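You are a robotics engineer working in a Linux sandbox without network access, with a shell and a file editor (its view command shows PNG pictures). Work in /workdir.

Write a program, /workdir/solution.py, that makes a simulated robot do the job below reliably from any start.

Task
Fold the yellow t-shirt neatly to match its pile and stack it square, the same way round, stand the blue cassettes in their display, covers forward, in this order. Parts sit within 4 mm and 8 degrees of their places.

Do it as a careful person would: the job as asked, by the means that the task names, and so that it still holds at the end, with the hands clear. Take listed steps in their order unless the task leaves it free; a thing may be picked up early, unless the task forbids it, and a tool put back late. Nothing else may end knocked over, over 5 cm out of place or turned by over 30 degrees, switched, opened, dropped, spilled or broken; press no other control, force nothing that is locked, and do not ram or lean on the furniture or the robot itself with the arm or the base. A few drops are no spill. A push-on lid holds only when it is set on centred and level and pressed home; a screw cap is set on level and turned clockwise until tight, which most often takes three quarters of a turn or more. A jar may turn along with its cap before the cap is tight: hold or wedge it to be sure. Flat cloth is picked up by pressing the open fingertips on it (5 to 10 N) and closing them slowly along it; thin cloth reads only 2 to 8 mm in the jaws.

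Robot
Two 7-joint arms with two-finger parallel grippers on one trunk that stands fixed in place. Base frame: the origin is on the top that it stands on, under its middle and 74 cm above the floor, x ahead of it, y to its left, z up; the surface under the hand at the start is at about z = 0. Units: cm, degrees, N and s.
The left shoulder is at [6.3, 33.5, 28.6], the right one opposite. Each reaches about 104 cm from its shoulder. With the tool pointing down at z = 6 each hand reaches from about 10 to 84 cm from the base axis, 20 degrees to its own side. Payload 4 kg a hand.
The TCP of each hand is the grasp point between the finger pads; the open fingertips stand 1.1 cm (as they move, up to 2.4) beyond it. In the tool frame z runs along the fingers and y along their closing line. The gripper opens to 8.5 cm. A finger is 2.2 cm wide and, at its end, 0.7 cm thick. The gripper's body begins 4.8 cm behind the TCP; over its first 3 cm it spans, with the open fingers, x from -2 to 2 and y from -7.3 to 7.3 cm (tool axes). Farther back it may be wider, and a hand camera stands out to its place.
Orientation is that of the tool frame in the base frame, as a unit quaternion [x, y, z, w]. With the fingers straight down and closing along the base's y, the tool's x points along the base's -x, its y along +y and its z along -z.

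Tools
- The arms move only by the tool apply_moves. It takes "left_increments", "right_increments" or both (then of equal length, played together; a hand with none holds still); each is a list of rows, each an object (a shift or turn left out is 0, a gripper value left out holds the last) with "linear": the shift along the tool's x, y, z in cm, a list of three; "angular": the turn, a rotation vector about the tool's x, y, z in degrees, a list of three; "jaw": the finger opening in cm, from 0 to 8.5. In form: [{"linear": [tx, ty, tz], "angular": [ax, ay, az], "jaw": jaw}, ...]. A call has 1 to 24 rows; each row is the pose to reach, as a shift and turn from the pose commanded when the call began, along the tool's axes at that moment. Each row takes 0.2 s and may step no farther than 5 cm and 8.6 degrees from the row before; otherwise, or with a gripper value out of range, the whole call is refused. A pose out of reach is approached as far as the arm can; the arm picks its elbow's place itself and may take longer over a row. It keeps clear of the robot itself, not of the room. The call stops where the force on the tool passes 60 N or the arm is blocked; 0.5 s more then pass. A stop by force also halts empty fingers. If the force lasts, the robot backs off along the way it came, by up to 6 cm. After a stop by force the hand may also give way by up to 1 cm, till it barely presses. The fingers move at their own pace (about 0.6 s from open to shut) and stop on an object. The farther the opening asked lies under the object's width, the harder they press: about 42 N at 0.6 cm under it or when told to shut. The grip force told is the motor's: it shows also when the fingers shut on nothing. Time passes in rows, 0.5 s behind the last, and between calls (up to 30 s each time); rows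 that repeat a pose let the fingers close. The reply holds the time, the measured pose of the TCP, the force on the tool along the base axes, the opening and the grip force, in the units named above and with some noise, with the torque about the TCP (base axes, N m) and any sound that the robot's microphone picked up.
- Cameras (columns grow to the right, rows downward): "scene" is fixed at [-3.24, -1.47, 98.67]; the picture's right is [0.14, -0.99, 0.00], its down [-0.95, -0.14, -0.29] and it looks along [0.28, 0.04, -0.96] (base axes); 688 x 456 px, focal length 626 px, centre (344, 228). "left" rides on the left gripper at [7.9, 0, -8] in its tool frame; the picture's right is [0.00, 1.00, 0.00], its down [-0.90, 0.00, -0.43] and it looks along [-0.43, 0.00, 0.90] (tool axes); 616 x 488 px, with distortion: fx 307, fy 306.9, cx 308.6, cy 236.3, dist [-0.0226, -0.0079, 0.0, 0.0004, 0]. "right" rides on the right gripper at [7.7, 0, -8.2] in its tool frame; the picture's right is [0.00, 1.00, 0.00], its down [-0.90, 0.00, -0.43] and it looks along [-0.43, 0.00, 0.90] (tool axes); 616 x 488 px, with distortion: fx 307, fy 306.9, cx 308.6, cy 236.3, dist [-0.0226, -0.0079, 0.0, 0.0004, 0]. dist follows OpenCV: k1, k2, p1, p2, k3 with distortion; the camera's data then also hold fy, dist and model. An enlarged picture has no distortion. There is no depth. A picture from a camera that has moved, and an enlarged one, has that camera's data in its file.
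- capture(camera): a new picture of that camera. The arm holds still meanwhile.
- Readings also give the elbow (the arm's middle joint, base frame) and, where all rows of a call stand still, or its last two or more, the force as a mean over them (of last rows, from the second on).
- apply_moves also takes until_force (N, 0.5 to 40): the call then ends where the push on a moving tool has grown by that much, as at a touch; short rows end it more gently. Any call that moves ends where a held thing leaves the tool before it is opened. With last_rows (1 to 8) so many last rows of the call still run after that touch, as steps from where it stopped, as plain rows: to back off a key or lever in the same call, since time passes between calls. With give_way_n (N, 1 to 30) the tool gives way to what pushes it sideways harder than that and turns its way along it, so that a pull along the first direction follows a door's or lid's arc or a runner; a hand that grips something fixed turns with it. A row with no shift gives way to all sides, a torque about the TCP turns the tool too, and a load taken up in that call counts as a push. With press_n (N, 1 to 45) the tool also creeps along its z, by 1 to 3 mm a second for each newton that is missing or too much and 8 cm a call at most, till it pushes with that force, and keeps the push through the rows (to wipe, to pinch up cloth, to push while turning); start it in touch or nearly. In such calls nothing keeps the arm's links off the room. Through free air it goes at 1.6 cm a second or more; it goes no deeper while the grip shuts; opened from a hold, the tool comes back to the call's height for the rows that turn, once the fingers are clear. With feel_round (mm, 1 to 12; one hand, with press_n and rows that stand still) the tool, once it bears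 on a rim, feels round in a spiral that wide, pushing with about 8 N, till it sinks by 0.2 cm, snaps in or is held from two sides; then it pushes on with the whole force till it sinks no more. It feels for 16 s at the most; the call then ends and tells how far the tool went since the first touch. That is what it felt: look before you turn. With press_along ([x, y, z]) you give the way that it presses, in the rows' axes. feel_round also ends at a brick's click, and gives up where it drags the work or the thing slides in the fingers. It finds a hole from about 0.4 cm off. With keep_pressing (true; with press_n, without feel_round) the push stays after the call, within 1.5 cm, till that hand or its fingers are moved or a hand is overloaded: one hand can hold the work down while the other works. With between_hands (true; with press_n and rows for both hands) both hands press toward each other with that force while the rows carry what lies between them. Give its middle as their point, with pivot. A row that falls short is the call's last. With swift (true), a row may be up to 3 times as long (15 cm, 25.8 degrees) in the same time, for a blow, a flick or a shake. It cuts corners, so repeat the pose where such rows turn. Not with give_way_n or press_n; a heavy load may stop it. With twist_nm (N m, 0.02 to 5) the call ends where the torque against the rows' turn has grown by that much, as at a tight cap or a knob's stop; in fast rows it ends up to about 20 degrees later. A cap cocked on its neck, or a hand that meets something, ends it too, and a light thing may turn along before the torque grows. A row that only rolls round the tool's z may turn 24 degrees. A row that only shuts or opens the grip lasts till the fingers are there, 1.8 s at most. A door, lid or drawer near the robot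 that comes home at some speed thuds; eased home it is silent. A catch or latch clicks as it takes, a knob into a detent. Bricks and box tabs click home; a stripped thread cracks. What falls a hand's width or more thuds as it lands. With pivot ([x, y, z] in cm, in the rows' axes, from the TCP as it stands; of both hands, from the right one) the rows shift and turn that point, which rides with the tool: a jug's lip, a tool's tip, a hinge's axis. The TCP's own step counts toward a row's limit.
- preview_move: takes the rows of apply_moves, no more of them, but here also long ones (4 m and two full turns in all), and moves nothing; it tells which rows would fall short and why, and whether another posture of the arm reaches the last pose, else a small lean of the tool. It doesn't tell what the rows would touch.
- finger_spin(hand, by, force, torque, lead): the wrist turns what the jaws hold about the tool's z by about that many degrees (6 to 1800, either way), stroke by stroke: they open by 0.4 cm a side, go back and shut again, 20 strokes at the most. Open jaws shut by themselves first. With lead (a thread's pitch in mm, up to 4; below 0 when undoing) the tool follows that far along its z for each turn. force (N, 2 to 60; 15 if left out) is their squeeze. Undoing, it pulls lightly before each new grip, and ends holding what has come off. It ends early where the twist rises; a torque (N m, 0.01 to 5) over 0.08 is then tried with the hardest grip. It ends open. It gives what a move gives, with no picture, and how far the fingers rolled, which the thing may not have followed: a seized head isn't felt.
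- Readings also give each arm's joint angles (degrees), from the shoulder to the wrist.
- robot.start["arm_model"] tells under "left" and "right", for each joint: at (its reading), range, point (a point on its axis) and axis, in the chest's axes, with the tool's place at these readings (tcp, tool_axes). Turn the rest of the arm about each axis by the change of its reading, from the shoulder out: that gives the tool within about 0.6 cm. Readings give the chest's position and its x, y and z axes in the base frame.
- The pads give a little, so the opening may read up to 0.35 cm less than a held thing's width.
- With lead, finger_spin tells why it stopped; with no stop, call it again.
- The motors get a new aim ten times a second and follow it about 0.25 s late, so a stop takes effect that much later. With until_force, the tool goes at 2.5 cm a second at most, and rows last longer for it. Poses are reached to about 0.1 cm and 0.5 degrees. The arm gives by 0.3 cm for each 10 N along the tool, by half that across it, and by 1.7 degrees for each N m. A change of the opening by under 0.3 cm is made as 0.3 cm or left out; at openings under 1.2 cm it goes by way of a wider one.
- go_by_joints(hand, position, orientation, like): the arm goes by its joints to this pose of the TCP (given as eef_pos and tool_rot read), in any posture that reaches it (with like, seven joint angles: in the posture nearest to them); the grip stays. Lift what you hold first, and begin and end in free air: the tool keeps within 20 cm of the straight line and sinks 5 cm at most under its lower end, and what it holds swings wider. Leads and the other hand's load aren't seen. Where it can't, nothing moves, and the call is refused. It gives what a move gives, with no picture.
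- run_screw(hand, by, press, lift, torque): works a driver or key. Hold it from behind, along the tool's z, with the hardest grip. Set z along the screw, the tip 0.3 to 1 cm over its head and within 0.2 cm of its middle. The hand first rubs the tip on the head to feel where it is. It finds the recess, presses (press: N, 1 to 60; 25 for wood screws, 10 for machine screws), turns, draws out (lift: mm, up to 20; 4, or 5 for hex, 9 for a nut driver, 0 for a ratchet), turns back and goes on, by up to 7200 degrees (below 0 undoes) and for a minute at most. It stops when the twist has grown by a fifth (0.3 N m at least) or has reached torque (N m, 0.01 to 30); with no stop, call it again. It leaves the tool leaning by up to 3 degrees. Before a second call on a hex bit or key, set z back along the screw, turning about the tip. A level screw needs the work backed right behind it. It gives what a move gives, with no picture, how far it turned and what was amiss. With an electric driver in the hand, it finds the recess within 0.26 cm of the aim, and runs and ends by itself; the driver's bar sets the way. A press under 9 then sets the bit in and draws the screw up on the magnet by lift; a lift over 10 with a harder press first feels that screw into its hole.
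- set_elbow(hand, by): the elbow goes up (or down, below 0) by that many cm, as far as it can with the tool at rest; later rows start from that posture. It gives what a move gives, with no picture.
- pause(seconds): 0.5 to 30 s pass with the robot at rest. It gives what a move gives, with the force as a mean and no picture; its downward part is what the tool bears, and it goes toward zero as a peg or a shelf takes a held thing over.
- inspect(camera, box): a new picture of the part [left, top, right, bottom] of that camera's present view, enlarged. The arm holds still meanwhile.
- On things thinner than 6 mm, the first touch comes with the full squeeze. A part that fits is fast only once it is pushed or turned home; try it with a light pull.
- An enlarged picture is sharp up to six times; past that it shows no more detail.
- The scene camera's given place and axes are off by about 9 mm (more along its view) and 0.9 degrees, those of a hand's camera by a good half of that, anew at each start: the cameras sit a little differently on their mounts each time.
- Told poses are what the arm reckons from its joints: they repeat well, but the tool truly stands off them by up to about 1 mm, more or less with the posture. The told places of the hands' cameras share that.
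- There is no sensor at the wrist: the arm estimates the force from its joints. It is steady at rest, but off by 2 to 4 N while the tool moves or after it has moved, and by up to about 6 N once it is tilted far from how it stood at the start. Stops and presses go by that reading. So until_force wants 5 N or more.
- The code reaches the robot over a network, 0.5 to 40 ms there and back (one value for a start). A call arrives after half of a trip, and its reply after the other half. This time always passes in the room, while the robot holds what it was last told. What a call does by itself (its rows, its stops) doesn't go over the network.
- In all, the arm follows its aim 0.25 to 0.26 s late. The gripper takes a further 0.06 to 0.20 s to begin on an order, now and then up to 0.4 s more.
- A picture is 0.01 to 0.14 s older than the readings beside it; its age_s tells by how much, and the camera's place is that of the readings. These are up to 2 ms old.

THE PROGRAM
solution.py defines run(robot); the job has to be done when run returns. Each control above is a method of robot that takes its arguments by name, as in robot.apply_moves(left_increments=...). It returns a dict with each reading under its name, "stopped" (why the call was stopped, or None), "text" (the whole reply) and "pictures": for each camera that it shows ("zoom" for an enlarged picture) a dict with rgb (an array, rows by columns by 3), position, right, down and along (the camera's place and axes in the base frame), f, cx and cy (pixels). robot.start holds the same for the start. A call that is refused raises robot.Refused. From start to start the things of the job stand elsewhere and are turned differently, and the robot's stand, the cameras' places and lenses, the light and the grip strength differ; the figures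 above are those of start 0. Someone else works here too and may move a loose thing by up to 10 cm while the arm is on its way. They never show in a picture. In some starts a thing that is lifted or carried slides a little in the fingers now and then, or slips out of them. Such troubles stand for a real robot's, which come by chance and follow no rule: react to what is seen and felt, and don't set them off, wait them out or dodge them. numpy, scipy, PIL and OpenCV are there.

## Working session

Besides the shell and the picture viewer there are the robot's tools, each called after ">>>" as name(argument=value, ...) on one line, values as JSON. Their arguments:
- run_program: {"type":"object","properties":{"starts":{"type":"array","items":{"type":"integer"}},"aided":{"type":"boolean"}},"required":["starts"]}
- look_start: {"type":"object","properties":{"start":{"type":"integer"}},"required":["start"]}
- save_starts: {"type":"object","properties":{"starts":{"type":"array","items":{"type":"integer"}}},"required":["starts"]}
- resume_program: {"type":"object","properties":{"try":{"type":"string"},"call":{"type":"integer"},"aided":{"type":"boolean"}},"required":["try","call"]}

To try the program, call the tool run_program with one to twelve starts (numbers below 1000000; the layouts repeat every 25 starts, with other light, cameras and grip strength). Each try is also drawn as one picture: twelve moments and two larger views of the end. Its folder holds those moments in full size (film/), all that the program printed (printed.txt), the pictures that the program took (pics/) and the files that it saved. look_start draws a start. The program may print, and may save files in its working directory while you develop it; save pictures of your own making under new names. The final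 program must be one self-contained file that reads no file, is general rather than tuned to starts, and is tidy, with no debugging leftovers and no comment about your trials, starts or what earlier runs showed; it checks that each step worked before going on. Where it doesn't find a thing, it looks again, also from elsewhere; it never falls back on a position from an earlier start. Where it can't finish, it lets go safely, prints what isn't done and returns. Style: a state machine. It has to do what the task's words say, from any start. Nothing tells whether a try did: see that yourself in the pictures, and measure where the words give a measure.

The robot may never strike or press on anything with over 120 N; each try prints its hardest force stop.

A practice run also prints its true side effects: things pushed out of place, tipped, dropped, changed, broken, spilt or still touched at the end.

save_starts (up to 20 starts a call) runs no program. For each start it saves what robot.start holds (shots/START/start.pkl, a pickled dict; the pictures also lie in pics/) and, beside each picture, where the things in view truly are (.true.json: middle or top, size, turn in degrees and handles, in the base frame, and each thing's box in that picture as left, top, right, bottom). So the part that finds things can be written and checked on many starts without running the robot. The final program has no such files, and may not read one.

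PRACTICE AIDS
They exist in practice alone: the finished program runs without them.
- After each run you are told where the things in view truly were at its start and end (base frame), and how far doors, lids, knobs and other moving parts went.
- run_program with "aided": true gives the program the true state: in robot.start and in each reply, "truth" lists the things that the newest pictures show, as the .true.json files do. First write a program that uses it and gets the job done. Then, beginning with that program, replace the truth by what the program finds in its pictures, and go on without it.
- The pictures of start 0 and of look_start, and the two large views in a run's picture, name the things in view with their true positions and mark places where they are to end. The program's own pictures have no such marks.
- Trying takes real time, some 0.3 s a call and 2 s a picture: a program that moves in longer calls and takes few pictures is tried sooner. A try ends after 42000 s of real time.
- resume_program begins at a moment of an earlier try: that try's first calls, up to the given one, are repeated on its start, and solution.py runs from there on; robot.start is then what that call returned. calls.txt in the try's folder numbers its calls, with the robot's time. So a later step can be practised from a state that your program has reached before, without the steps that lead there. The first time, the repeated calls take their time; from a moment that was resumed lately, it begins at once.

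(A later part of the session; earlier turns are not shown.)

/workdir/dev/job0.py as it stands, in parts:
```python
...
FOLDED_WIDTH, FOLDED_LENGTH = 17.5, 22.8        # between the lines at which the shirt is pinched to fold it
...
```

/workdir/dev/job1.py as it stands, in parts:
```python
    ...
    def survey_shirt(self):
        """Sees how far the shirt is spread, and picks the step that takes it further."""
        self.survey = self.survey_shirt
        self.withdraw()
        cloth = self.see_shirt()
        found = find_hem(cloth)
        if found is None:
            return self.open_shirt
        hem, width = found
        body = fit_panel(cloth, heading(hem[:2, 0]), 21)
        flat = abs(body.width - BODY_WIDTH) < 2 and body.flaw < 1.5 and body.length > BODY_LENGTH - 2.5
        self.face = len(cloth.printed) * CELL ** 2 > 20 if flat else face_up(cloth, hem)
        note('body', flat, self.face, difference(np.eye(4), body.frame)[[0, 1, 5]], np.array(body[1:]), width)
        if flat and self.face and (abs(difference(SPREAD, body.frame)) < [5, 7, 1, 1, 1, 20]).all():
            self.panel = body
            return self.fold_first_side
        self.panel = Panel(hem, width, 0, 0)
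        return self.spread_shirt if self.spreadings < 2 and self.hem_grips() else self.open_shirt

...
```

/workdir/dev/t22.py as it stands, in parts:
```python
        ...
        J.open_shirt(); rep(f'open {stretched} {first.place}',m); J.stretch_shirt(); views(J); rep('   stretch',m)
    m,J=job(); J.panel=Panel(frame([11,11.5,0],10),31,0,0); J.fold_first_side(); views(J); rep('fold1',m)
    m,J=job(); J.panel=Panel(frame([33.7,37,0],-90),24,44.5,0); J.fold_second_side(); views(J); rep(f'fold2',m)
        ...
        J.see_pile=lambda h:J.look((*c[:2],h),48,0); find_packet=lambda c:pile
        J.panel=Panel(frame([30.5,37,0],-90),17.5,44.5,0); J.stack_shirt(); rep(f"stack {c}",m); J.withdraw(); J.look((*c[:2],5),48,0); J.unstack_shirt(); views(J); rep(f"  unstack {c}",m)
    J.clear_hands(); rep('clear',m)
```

View /workdir/dev/v.png

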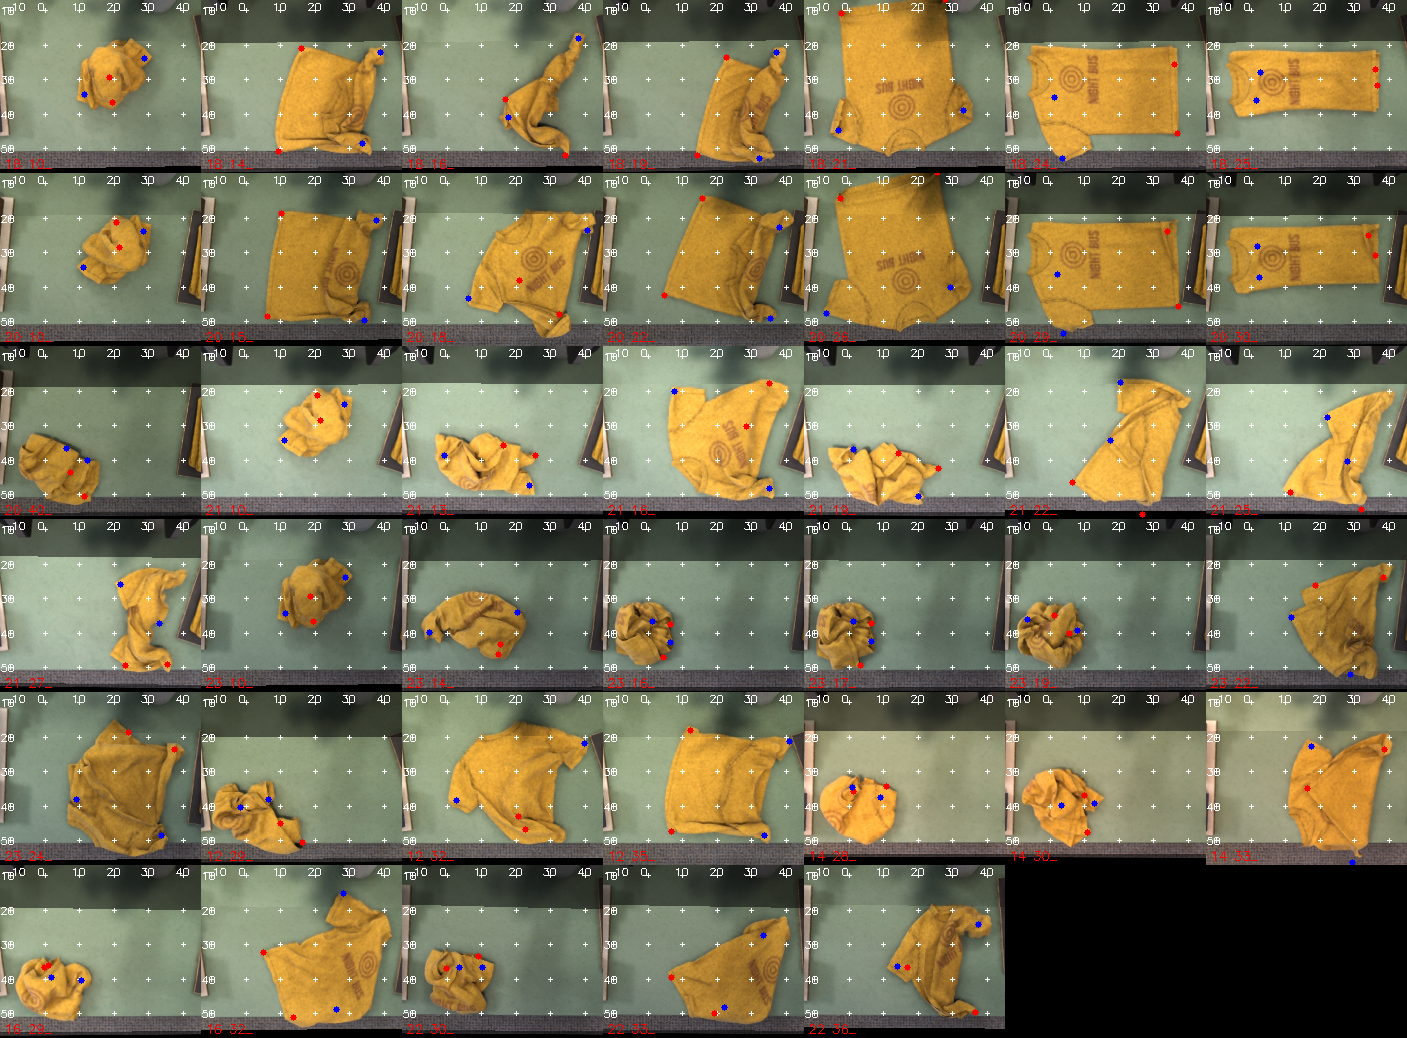

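```bash
cd /workdir/dev
python3 - <<'E'
from lib2 import *
for f in sorted(glob.glob('../runs/01[67]_start*/log.txt')+glob.glob('../runs/020_start*/log.txt')):
    st=None; out=[]; first=True; n=0
    for l in open(f):
        if l.startswith('STATE'):
            st=l.split()[1]; n=0
            if st in('finish','unstack_shirt'): break
        elif l.startswith('body') and first:
            first=False; out.append(re.sub(r'\s+',' ',l[5:70]).replace('False','F').replace('True','T')[:48])
        elif l.startswith('  . t') and st in('spread_shirt','fold_first_side'):
            m=re.findall(r'([lr]) \[([^\]]*)\] w([\d.]+)',l)
            if len(m)==2 and eval(m[0][1])[2]>15 and float(m[0][2])<2 and n==0: n=1; out.append('%s(%s,%s)'%(st[:2],m[0][2],m[1][2]))
    print(f[8:19],*out)
E
grep -A12 "^STATE survey_shirt" ../runs/020_start20/log.txt | grep "^body\|^face" | head -3
```

```text
016_start0/ T [31.11 6.42 76.66] [32.46 30.72 2.61] -18.0475 sp(0.24,0.35) fo(0.4,0.45)
016_start1/
016_start14
016_start17 F [30.65 10.12 68.84] [32.21 25.84 3.63] -17.657 sp(0.32,0.16) fo(0.32,0.32)
016_start19 T [32.55 7.51 79.14] [32.36 30.23 2.78] -17.2974 sp(0.23,0.2) sp(0.33,0.26) sp(0.33,0.23) sp(0.33,0.26) sp(0.23,0.26) sp(0.33,0.17) sp(0.36,0.17) sp(0.33,0.33)
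016_start2/ F [29.94 5.85 71.2 ] [32.09 31.17 1.09] -17.3016 sp(0.33,0.23) fo(0.4,0.4) sp(0.36,0.36) sp(0.36,0.49) sp(0.4,0.56)
016_start20
016_start3/ F [33.29 9.4 73.45] [30.39 27.58 3.49] -16.84980 sp(0.26,0.35) sp(0.19,0.45)
016_start4/ T [32.14 6.99 78.93] [32.44 30.44 2.64] -17.8807 sp(0.24,0.32) fo(0.36,0.36)
016_start5/
016_start6/ F [34.29 8.47 77.78] [30.21 30.38 1.77] -16.7722 sp(0.29,0.29) fo(0.24,0.31)
016_start7/
017_start0/ F F [31.86 8. 77.2 ] [32.4 29.11 0.54] 29.832867 sp(0.4,0.29) sp(0.32,0.19) fo(0.19,0.32)
017_start1/ F F [34.46 9.39 75.95] [30.2 27.11 1.34] 30.1370 sp(0.33,0.26) fo(0.23,0.33)
017_start10 F F [34.48 8.78 77.05] [30.93 27.6 1.07] 30.9974 sp(0.36,0.27) fo(0.24,0.33)
017_start11 F T [31.69 6.32 77.68] [32.41 31.06 0.75] 29.591 sp(0.29,0.29) fo(0.23,0.36)
017_start2/ F F [34.56 9.46 77.19] [29.96 27.55 1.71] 30.030 sp(0.33,0.26) fo(0.23,0.33)
017_start3/ F F [31.1 9.47 71.16] [32.16 27.12 1.34] 29.5357 sp(0.32,0.32) fo(0.19,0.35)
017_start4/ F T [32.4 7.2 79.07] [32.23 30.5 0.74] 29.498474 sp(0.32,0.28) fo(0.36,0.36)
017_start5/ F T [32.32 7.15 78.57] [32.27 29.36 0.8 ] 29.574 sp(0.24,0.32) fo(0.36,0.32)
017_start6/ F F [34.8 8.47 78.44] [30.86 28.58 1.22] 30.1230 sp(0.31,0.29) fo(0.17,0.31)
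017_start7/ F F [35.11 7.7 81.06] [29.79 29.62 1.69] 31.0663 sp(0.27,0.24) fo(0.24,0.32)
017_start8/ F T [31.99 6.91 79.07] [32.27 30.44 1.27] 29.732 sp(0.28,0.24) fo(0.32,0.32)
017_start9/ F T [30.86 6.14 75.96] [32.36 30.81 0.78] 30.074 sp(0.23,0.32) fo(0.36,0.36)
020_start12 F T [33.17 5.99 86.78] [31.06 33.7 1.07] 30.2502 sp(0.32,0.35) fo(0.32,0.32)
020_start13 F F [36.31 10.62 80.44] [30.47 27.27 2.35] 30.46 sp(0.43,0.24) fo(0.32,0.32)
020_start14 F T [33.52 7.99 87.46] [31.04 32.5 1.02] 30.0193 sp(0.4,0.28) fo(0.4,0.4)
020_start15 F F [36.73 10.43 86.18] [29.83 28.7 1.4 ] 29.619
020_start16 F T [33.67 6.2 87.46] [31.44 32.87 1.15] 30.8350 sp(0.25,0.25) fo(0.25,0.33)
020_start17 F F [30.68 9.99 72.38] [31.6 30.74 0.95] 31.3700 sp(0.32,0.24) sp(0.24,0.2)
020_start18 F F [38.93 16.59 86.82] [28.17 22.71 6.54] 28.27 sp(0.33,0.33) fo(0.33,0.36)
020_start19 F T [33.43 6.34 84.92] [31.54 32.52 1.42] 30.965 sp(0.26,0.26) fo(0.33,0.26)
020_start20 F T [ 49.41 18.91 173.66] [27.23 33. 3.22] 29.63 sp(0.28,0.23) fo(0.23,0.28)
020_start21
020_start22 F T [32.04 6.19 81.59] [31.83 32.86 1.22] 29.770 sp(0.21,0.29) fo(0.36,0.31)
020_start23
face 50.00000000000001 4.320000000000001 12.839025730064655 14.462886104691979
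body False True [ 49.41  18.91 173.66] [27.23 33.    3.22] 29.63308961279603
face 16.120000000000005 0.32000000000000006 22.981840657353796 21.940801327358074
```

```bash
cd /workdir; ls dev; wc -l dev/*.py; cat dev/build.sh
```

```text
build.sh
cam.py
cam_old.py
cloth.py
cloth_017.py
core.py
dbg.py
e1.py
e2.py
e3.py
e4.py
e5.py
e6.py
e7.py
job0.py
job0_017.py
job1.py
job1_017.py
job2.py
kin.py
last.sh
lib0.py
lib1.py
lib2.py
load.txt
m0.png
m12.png
m24.png
mkvar.py
mm.py
mock.py
montage.py
mounts.pkl
mounts2.pkl
mounts3.pkl
old017.py
prim.py
see0.py
sheet.py
t1.py
t10.py
t11.py
t12.py
t13.py
t14.py
t15.py
t16.py
t17.py
t2.py
t20.py
t21.py
t22.py
t23.py
t24.py
t25.py
t26.py
t3.py
t5.py
t6.py
t7.py
t8.py
t9.py
tape.py
v.png
v0.png
v1.png
var.py
vo.py
vs.py
   152 dev/cam.py
   163 dev/cam_old.py
   139 dev/cloth.py
   134 dev/cloth_017.py
   225 dev/core.py
    35 dev/dbg.py
    13 dev/e1.py
    11 dev/e2.py
    30 dev/e3.py
   106 dev/e4.py
    31 dev/e5.py
    42 dev/e6.py
    18 dev/e7.py
   120 dev/job0.py
   116 dev/job0_017.py
   267 dev/job1.py
   243 dev/job1_017.py
   158 dev/job2.py
    46 dev/kin.py
    85 dev/lib0.py
    93 dev/lib1.py
    34 dev/lib2.py
    10 dev/mkvar.py
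    14 dev/mm.py
    63 dev/mock.py
    20 dev/montage.py
  1208 dev/old017.py
    42 dev/prim.py
    45 dev/see0.py
    11 dev/sheet.py
    11 dev/t1.py
    18 dev/t10.py
    13 dev/t11.py
    12 dev/t12.py
    11 dev/t13.py
    20 dev/t14.py
     8 dev/t15.py
    19 dev/t16.py
     7 dev/t17.py
    18 dev/t2.py
    10 dev/t20.py
    13 dev/t21.py
    28 dev/t22.py
    24 dev/t23.py
    12 dev/t24.py
     9 dev/t25.py
     9 dev/t26.py
    18 dev/t3.py
    10 dev/t5.py
    21 dev/t6.py
    16 dev/t7.py
    40 dev/t8.py
    11 dev/t9.py
   143 dev/tape.py
    31 dev/var.py
    29 dev/vo.py
    18 dev/vs.py
  4253 total
cd /workdir/dev; cat core.py cam.py tape.py cloth.py job0.py job1.py job2.py ${1:-dbg.py} > ../solution.py; python3 -c "import ast;ast.parse(open(\"/workdir/solution.py\").read())"
```

```bash
cd /workdir; cat dev/core.py dev/cam.py
```

```text
import contextlib
import itertools
import math
from collections import Counter, namedtuple

import cv2
import numpy as np
from scipy.optimize import least_squares
from scipy.spatial.transform import Rotation

HANDS = ("left", "right")
SHOULDER = {"left": np.array([6.0, 33.0, 28.6]), "right": np.array([6.0, -33.0, 28.6])}
UPPER_ARM, FOREARM, WRIST_TO_TIP = 42.1, 31.4, 33.4
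TIP = 2.4                       # shut fingertips beyond the TCP
TOOL_DOWN = np.diag([1.0, -1.0, -1.0])
CAMERA = np.array([7.9, 0, 10.4])       # the left hand's camera in the frame of the fingertips
FREE_VIEW = 8                   # the middle of its view above the fingers lies so many degrees behind their line


def unit(angle):
    return np.array([math.cos(math.radians(angle)), math.sin(math.radians(angle))])


def heading(v):
    return math.degrees(math.atan2(v[1], v[0]))


def nearest_turn(angle, to, period=360):
    return to + (angle - to + period / 2) % period - period / 2


def norm(v):
    return float(np.linalg.norm(v))


def frame(place, yaw=0.0, pitch=0.0, roll=0.0):
    """A 4 x 4 pose: turned about z, then about its own y, then about its own x."""
    matrix = np.eye(4)
    matrix[:3, :3] = Rotation.from_euler("ZYX", [yaw, pitch, roll], degrees=True).as_matrix()
    matrix[:3, 3] = place
    return matrix


def shifted(change):
    """The 4 x 4 pose of a shift and a rotation vector."""
    matrix = np.eye(4)
    matrix[:3, :3] = Rotation.from_rotvec(change[3:], degrees=True).as_matrix()
    matrix[:3, 3] = change[:3]
    return matrix


def difference(a, b):
    """The shift and the rotation vector that lead from frame a to frame b, in a's axes."""
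    matrix = np.linalg.inv(a) @ b
    return np.concatenate([matrix[:3, 3], Rotation.from_matrix(matrix[:3, :3]).as_rotvec(degrees=True)])


def pose(xy, z, cam, lean=(0, 0)):
    """A hand pose: the place of the shut fingertips, the heading of the camera's side of the
    hand, and the way in which the fingers lean from straight down (degrees, along x and y)."""
    return np.array([xy[0], xy[1], z, cam, lean[0], lean[1]], float)


def tool_frames(poses):
    """The TCP positions and tool axes of an array of hand poses."""
    poses = np.atleast_2d(poses)
    zero = np.zeros(len(poses))
    lean = Rotation.from_rotvec(np.column_stack([poses[:, 5], -poses[:, 4], zero]), degrees=True)
    spin = Rotation.from_rotvec(np.column_stack([zero, zero, poses[:, 3]]), degrees=True)
    axes = (lean * spin).as_matrix() @ TOOL_DOWN
    return poses[:, :3] - TIP * axes[:, :, 2], axes


def hand_frame(hand_pose):
    """A hand pose as a frame at the fingertips: x toward the camera's side, z up the fingers."""
    matrix = frame(hand_pose[:3])
    matrix[:3, :3] = tool_frames(hand_pose)[1][0] @ TOOL_DOWN
    return matrix


def frame_pose(matrix, cam):
    """The hand pose of such a frame, with the heading nearest to `cam`."""
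    along = -matrix[:3, 2]
    lean = along[:2] / max(norm(along[:2]), 1e-9) * math.degrees(math.acos(np.clip(-along[2], -1, 1)))
    upright = Rotation.from_rotvec([-lean[1], lean[0], 0], degrees=True).as_matrix() @ matrix[:3, :3]
    return pose(matrix[:2, 3], matrix[2, 3], nearest_turn(heading(upright[:, 0]), cam), lean)


def up(hand_pose, by):
    return hand_pose + [0, 0, by, 0, 0, 0]


def back(hand_pose, by):
    """The pose drawn back along the fingers."""
    return frame_pose(hand_frame(hand_pose) @ frame([0, 0, by]), hand_pose[3])


def sight(point, distance, cam, slant=0):
    """The hand pose whose camera has the point in the middle of its free view, looking down with that slant."""
    hand_pose = pose((0, 0), 0, cam, (FREE_VIEW + slant) * unit(cam))
    line = np.append(math.sin(math.radians(slant)) * unit(cam), -math.cos(math.radians(slant)))
    hand_pose[:3] = point - distance * line - hand_frame(hand_pose)[:3, :3] @ CAMERA
    return hand_pose


def azimuth(hand, xy):
    return heading(np.asarray(xy[:2]) - SHOULDER[hand][:2])


def in_reach(hand, tips, leans):
    """Whether the elbow and the wrist stay well inside their ranges, with the elbow up."""
    angle = np.radians(np.linalg.norm(leans, axis=-1, keepdims=True))
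    along = np.concatenate([np.radians(leans) * np.sinc(angle / np.pi), -np.cos(angle)], axis=-1)
    wrist = tips - WRIST_TO_TIP * along - SHOULDER[hand]
    span = np.linalg.norm(wrist, axis=-1)
    flat = np.linalg.norm(wrist[..., :2], axis=-1)
    bend = np.arccos(np.clip((span ** 2 + FOREARM ** 2 - UPPER_ARM ** 2) / (2 * span * FOREARM), -1, 1))
    slope = np.arctan2(wrist[..., 2], flat) - bend
    forearm = np.concatenate([wrist[..., :2] * (np.cos(slope) / flat)[..., None], np.sin(slope)[..., None]], axis=-1)
    return (span > 26.3) & (span < 71.5) & (flat > 16) & ((forearm * along).sum(-1) > math.cos(math.radians(108)))


def leaned(hand, poses, way=None):
    """The poses, leaned as little as the arm needs: toward or from its base, or along `way`."""
    poses = np.array(np.atleast_2d(poses))
    if way is None:
        way = poses[:, :2] - SHOULDER[hand][:2]
        way = way / np.linalg.norm(way, axis=1, keepdims=True)
    amounts = np.array(sorted(range(-60, 61), key=abs), float)
    leans = poses[:, None, 4:] + amounts[None, :, None] * np.atleast_2d(way)[:, None, :]
    first = in_reach(hand, poses[:, None, :3], leans).argmax(axis=1)
    poses[:, 4:] = leans[np.arange(len(poses)), first]
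    return poses


class Arms:
    """Moves the two hands along paths of poses given in the base frame."""

    def __init__(self, robot):
        self.robot = robot
        self.reading = dict(robot.start)
        self.at = {}
        for hand in HANDS:
            self.at[hand] = pose((0, 0), 0, azimuth(hand, self.reading[hand + "_eef_pos"]))
            self.at[hand] = self.measured(hand)

    def measured(self, hand):
        matrix = frame(self.reading[hand + "_eef_pos"])
        matrix[:3, :3] = Rotation.from_quat(self.reading[hand + "_tool_rot"]).as_matrix() @ TOOL_DOWN
        return frame_pose(matrix @ frame([0, 0, -TIP]), self.at[hand][3])

    def width(self, hand):
        return self.reading[hand + "_grip_width"]

    def play(self, rows, **options):
        """Plays rows of (pose, jaw) for one hand or both. False if the move ended early."""
        count = max(len(r) for r in rows.values())
        rows = {h: r + [(r[-1][0], None)] * (count - len(r)) for h, r in rows.items()}
        first = 0
        while first < count:
            last = first + 1
            while last < min(count, first + 24) and all(abs(r[last][0][3] - self.at[h][3]) < 150 for h, r in rows.items()):
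                last += 1
            increments = {}
            for hand, r in rows.items():
                tcps, axes = tool_frames([self.at[hand]] + [p for p, _ in r[first:last]])
                shifts = (tcps[1:] - tcps[0]) @ axes[0]
                turns = Rotation.from_matrix(axes[0].T @ axes[1:]).as_rotvec(degrees=True)
                increments[hand + "_increments"] = [
                    dict(linear=s.tolist(), angular=t.tolist(), **({} if jaw is None else {"jaw": float(jaw)}))
                    for s, t, (_, jaw) in zip(shifts, turns, r[first:last])]
            self.reading.update(self.robot.apply_moves(**increments, **options))
            early = bool(self.reading["stopped"])
            for hand, r in rows.items():
                self.at[hand] = r[last - 1][0].copy()
                now = self.measured(hand)
                off, turned = norm(now[:3] - self.at[hand][:3]), norm(now[3:] - self.at[hand][3:])
                if early or "press_n" in options or off > 0.35 or turned > 2:
                    self.at[hand] = now
                early = early or ("press_n" not in options and (off > 1.5 or turned > 6))
            if early:
                return False
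            first = last
        return True

    def rows(self, paths, step=4.7, start=None):
        """Cuts the straight legs through the waypoints into rows that the hands play together."""
        legs = max(len(p) for p in paths.values())
        steps = np.broadcast_to(step, legs)
        share = np.linspace(0, 1, 13)[1:, None]
        dense, cost = {}, 0
        for hand, path in paths.items():
            points = [(start or self.at)[hand]] + list(path) + [path[-1]] * (legs - len(path))
            line = np.vstack([a + (b - a) * share for a, b in zip(points, points[1:])])
            dense[hand] = np.vstack([points[0], leaned(hand, line)])
            tcps, axes = tool_frames(dense[hand])
            shift = np.linalg.norm(np.diff(tcps, axis=0), axis=1) / np.repeat(steps, len(share))
            turn = np.degrees(Rotation.from_matrix(axes[:-1].transpose(0, 2, 1) @ axes[1:]).magnitude()) / 8.2
            cost = np.maximum(cost, np.maximum(shift, turn))
        total = np.concatenate([[0], np.cumsum(cost + 1e-6)])
        marks = np.linspace(0, total[-1], max(1, math.ceil(total[-1])) + 1)[1:]
        return {hand: [(np.array([np.interp(m, total, column) for column in line.T]), None) for m in marks]
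                for hand, line in dense.items()}

    def go(self, paths, step=4.7, jaw=None, **options):
        rows = self.rows(paths, step)
        return self.play({h: [(p, jaw) for p, _ in r] for h, r in rows.items()}, **options)

    def repost(self, hand, goal):
        """Goes to the pose by the joints, ending with the elbow up."""
        goal = leaned(hand, goal)[0]
        tcp, axes = tool_frames(goal)
        turn = azimuth(hand, goal)
        side = -1 if hand == "left" else 1
        self.reading.update(self.robot.go_by_joints(
            hand=hand, position=tcp[0].tolist(), orientation=Rotation.from_matrix(axes[0]).as_quat().tolist(),
            like=[side * turn, 20, 0, 100, 0, 60, side * (goal[3] - turn)]))
        self.at[hand] = goal
        self.at[hand] = self.measured(hand)

    def picture(self, mount):
        """A new picture from the left hand's camera."""
        reply = self.robot.capture(camera="left")
        self.reading.update(reply)
        return Picture(reply["pictures"]["left"], mount)


# ---------------------------------------------------------------- pictures

TABLE_TINT = (-0.2, 0.08)       # log red / green and log green / blue of the table under white light
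FINGER_SLOPE = 0.03             # the fingers fill a hand's picture below this slope from its axis


class Picture:
    """A hand camera's picture, undistorted and white-balanced; `mount` corrects the camera's told place."""

    def __init__(self, data, mount):
        self.lens = np.array([[data["f"], 0, data["cx"]], [0, data.get("fy", data["f"]), data["cy"]], [0, 0, 1.0]])
        self.rgb = cv2.undistort(np.ascontiguousarray(data["rgb"]), self.lens, np.array(data.get("dist", [0] * 5), float))
        self.told = np.eye(4)
        self.told[:3] = np.column_stack([data["right"], data["down"], data["along"], data["position"]])
        self.place = self.told @ mount
        self.grey = cv2.cvtColor(self.rgb, cv2.COLOR_RGB2GRAY).astype(np.float32)
        self.shade = np.log(cv2.GaussianBlur(self.grey, (0, 0), 0.7) + 20)
        red, green, blue = cv2.split(np.log(cv2.GaussianBlur(self.rgb, (0, 0), 0.8).astype(np.float32) + 8))
        self.red, self.warm = red - green, green - blue
        table = (self.red < -0.03) & (self.warm > 0.03) & (green > 4.2)
        self.table_shade = np.median(self.shade[table]) if table.any() else 5.0
        if table.mean() > 0.01:
            self.red += TABLE_TINT[0] - np.median(self.red[table])
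            self.warm += TABLE_TINT[1] - np.median(self.warm[table])
        self.clear = np.zeros(self.grey.shape, np.uint8)
        self.clear[8:int(data["cy"] + FINGER_SLOPE * data["f"]), 12:-12] = 1

    def matrix(self, thing, place=None):
        return self.lens @ (np.linalg.inv(self.place if place is None else place) @ thing)[:3]

    def pixels(self, thing, points, place=None):
        """Where points given in the frame `thing` show."""
        matrix = self.matrix(thing, place)
        seen = np.asarray(points, float) @ matrix[:, :3].T + matrix[:, 3]
        return seen[..., :2] / np.maximum(seen[..., 2:], 1e-2)

    def values(self, image, thing, points):
        return cv2.remap(image, self.pixels(thing, points)[None].astype(np.float32), None, cv2.INTER_LINEAR)[0]

    def covered(self, thing, corners):
        """The mask of the convex body with these corners."""
        hull = cv2.convexHull(np.clip(self.pixels(thing, corners), -3000, 3000).round().astype(np.int32))
        return cv2.fillConvexPoly(np.zeros_like(self.clear), hull, 1)

    def on_level(self, pixel, z):
        """The point at which a pixel's ray comes to the height z."""
        ray = self.place[:3, :3] @ np.linalg.solve(self.lens, [*pixel, 1])
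        return self.place[:3, 3] + ray * (z - self.place[2, 3]) / ray[2]

    def view(self, image, plane, half, cell):
        """The image laid on the x-y plane of a frame: rows go along x, columns along y."""
        rows, columns = 2 * np.round(np.divide(half, cell)).astype(int) + 1
        cells = np.array([[0, cell, -cell * (rows // 2)], [cell, 0, -cell * (columns // 2)], [0, 0, 0], [0, 0, 1]])
        return cv2.warpPerspective(image, self.matrix(plane) @ cells, (int(columns), int(rows)),
                                   flags=cv2.INTER_LINEAR | cv2.WARP_INVERSE_MAP)


Line = namedtuple("Line", "x y z half axis sign")       # a level edge; it gets brighter along sign * axis


def rectangle(x, y, z, half_x, half_y, sign):
    """The lines of a level rectangle that is brighter (1) or darker (-1) than what lies round it."""
    return ([Line(x + side * half_x, y, z, half_y * 0.85, 0, -side * sign) for side in (-1, 1)]
            + [Line(x, y + side * half_y, z, half_x * 0.85, 1, -side * sign) for side in (-1, 1)])


def search(picture, lines, guesses, half, cell=0.15, keep=1):
    """Slides a pattern of lines up to `half` along the x and y of each guessed frame.
    Returns the `keep` best (score, frame) for each guess, the best of all first."""
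    margin = np.array([max(abs(line[k]) + line.half * (line.axis != k) for line in lines) for k in (0, 1)]) + 2 * cell
    inner = np.round(np.divide(half, cell)).astype(int)
    weights = np.sqrt([line.half for line in lines])
    found = []
    for guess in guesses:
        slopes, score = {}, 0
        for z in {line.z for line in lines}:
            view, clear = (picture.view(image, guess @ frame([0, 0, z]), half + margin, cell)
                           for image in (picture.shade, picture.clear))
            slope = [cv2.Sobel(view, -1, axis, 1 - axis) * clear for axis in (0, 1)]
            slopes[z] = slope / np.sqrt(slope[0] ** 2 + slope[1] ** 2 + 0.3)
        for line, weight in zip(lines, weights / weights.sum()):
            count = 2 * int(line.half / cell) + 1
            mean = cv2.blur(slopes[line.z][line.axis], (1, count) if line.axis else (count, 1))
            row, column = np.array(mean.shape) // 2 - inner + np.round(np.divide(line[:2], cell)).astype(int)
            score = score + weight * np.clip(line.sign * mean[row:, column:][:2 * inner[0] + 1, :2 * inner[1] + 1], -0.2, 1)
        for _ in range(keep):
            peak = np.unravel_index(score.argmax(), score.shape)
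            found.append((float(score[peak]), guess @ frame([*(peak - inner) * cell, 0])))
            cv2.circle(score, (int(peak[1]), int(peak[0])), int(1.5 / cell), -9, -1)
    return sorted(found, key=lambda pair: -pair[0])


def edge_samples(lines):
    """Points along the lines, each with its line's direction and the way across it to the brighter side."""
    return np.array([(line[:3] + s * np.eye(3)[1 - line.axis], np.eye(3)[1 - line.axis], line.sign * np.eye(3)[line.axis])
                     for line in lines for s in np.linspace(-line.half, line.half, 6 + int(1.5 * line.half))])


def edges_near(picture, thing, samples, reach):
    """For each sample, the picture's edge within `reach` pixels: its place, its normal, whether there is one."""
    points, along, across = samples.transpose(1, 0, 2)
    at = picture.pixels(thing, points)
    normal = (picture.pixels(thing, points + 0.1 * along) - at)[:, ::-1] * [1, -1]
    normal *= np.sign((normal * (picture.pixels(thing, points + 0.1 * across) - at)).sum(1, keepdims=True))
    normal /= np.linalg.norm(normal, axis=1, keepdims=True) + 1e-9
    steps = np.arange(-reach - 1, reach + 1.1, 0.5)
    grid = at[:, None] + steps[:, None] * normal[:, None]
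    profile = np.mean([cv2.remap(picture.grey, (grid + side * normal[:, None, ::-1] * [1, -1]).astype(np.float32), None,
                                 cv2.INTER_LINEAR) for side in (-1, 0, 1)], axis=0)
    slope = profile[:, 3:] - profile[:, :-3]
    peak = slope[:, 1:-1].argmax(axis=1) + 1
    before, top, after = (slope[np.arange(len(at)), peak + k] for k in (-1, 0, 1))
    there = (top > 0.05 * (profile.mean(axis=1) + 20)) & (top >= before) & (top >= after)
    offset = steps[peak] + 0.75 + 0.25 * (before - after) / np.minimum(before - 2 * top + after, -1e-6)
    return at + offset[:, None] * normal, normal, there & (picture.values(picture.clear, thing, points) > 0)


def fit_edges(views, thing, slack, mount_slack=np.zeros(6), reaches=(4, 3, 2, 2)):
    """Moves a thing, by about `slack` along and about its own axes, till its edges lie on those of the pictures.
    A view is a picture, the samples of the edges, and where the thing seems to be in it.
    Returns the thing's frame, the camera's mount, and the share of the samples in sight that met an edge."""
    pictures, samples, seeming = zip(*views)
    slack = np.concatenate([slack, mount_slack])
    free = np.flatnonzero(slack)
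    mount = np.linalg.inv(pictures[0].told) @ pictures[0].place
    values = np.zeros(len(free))

    def solution(values):
        change = np.zeros(12)
        change[free] = values * slack[free]
        return thing @ shifted(change[:6]), mount @ shifted(change[6:])

    def misses(values):
        moved, mounted = solution(values)
        return np.concatenate([((p.pixels(moved, s[there, 0], p.told @ mounted) - at[there]) * normal[there]).sum(1)
                               for p, s, (at, normal, there) in zip(pictures, samples, edges)] + [0.3 * values])

    for reach in reaches:
        edges = [edges_near(*view, reach) for view in zip(pictures, seeming, samples)]
        values = least_squares(misses, values, loss="soft_l1" if reach == reaches[0] else "cauchy",
                               f_scale=0.5, max_nfev=15).x
        moved, mounted = solution(values)
        seeming = [p.place @ np.linalg.inv(p.told @ mounted) @ moved for p in pictures]
    in_sight = sum(p.values(p.clear, where, s[:, 0]).sum() for p, where, s in zip(pictures, seeming, samples))
    return moved, mounted, (abs(misses(values)[:-len(free)]) < 0.9).sum() / max(in_sight, 12)


def fit(picture, samples, thing, slack, reaches=(4, 3, 2, 2)):
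    """The same in one picture: the thing's frame and the share met."""
    return fit_edges([(picture, samples, thing)], thing, slack, reaches=reaches)[::2]
```

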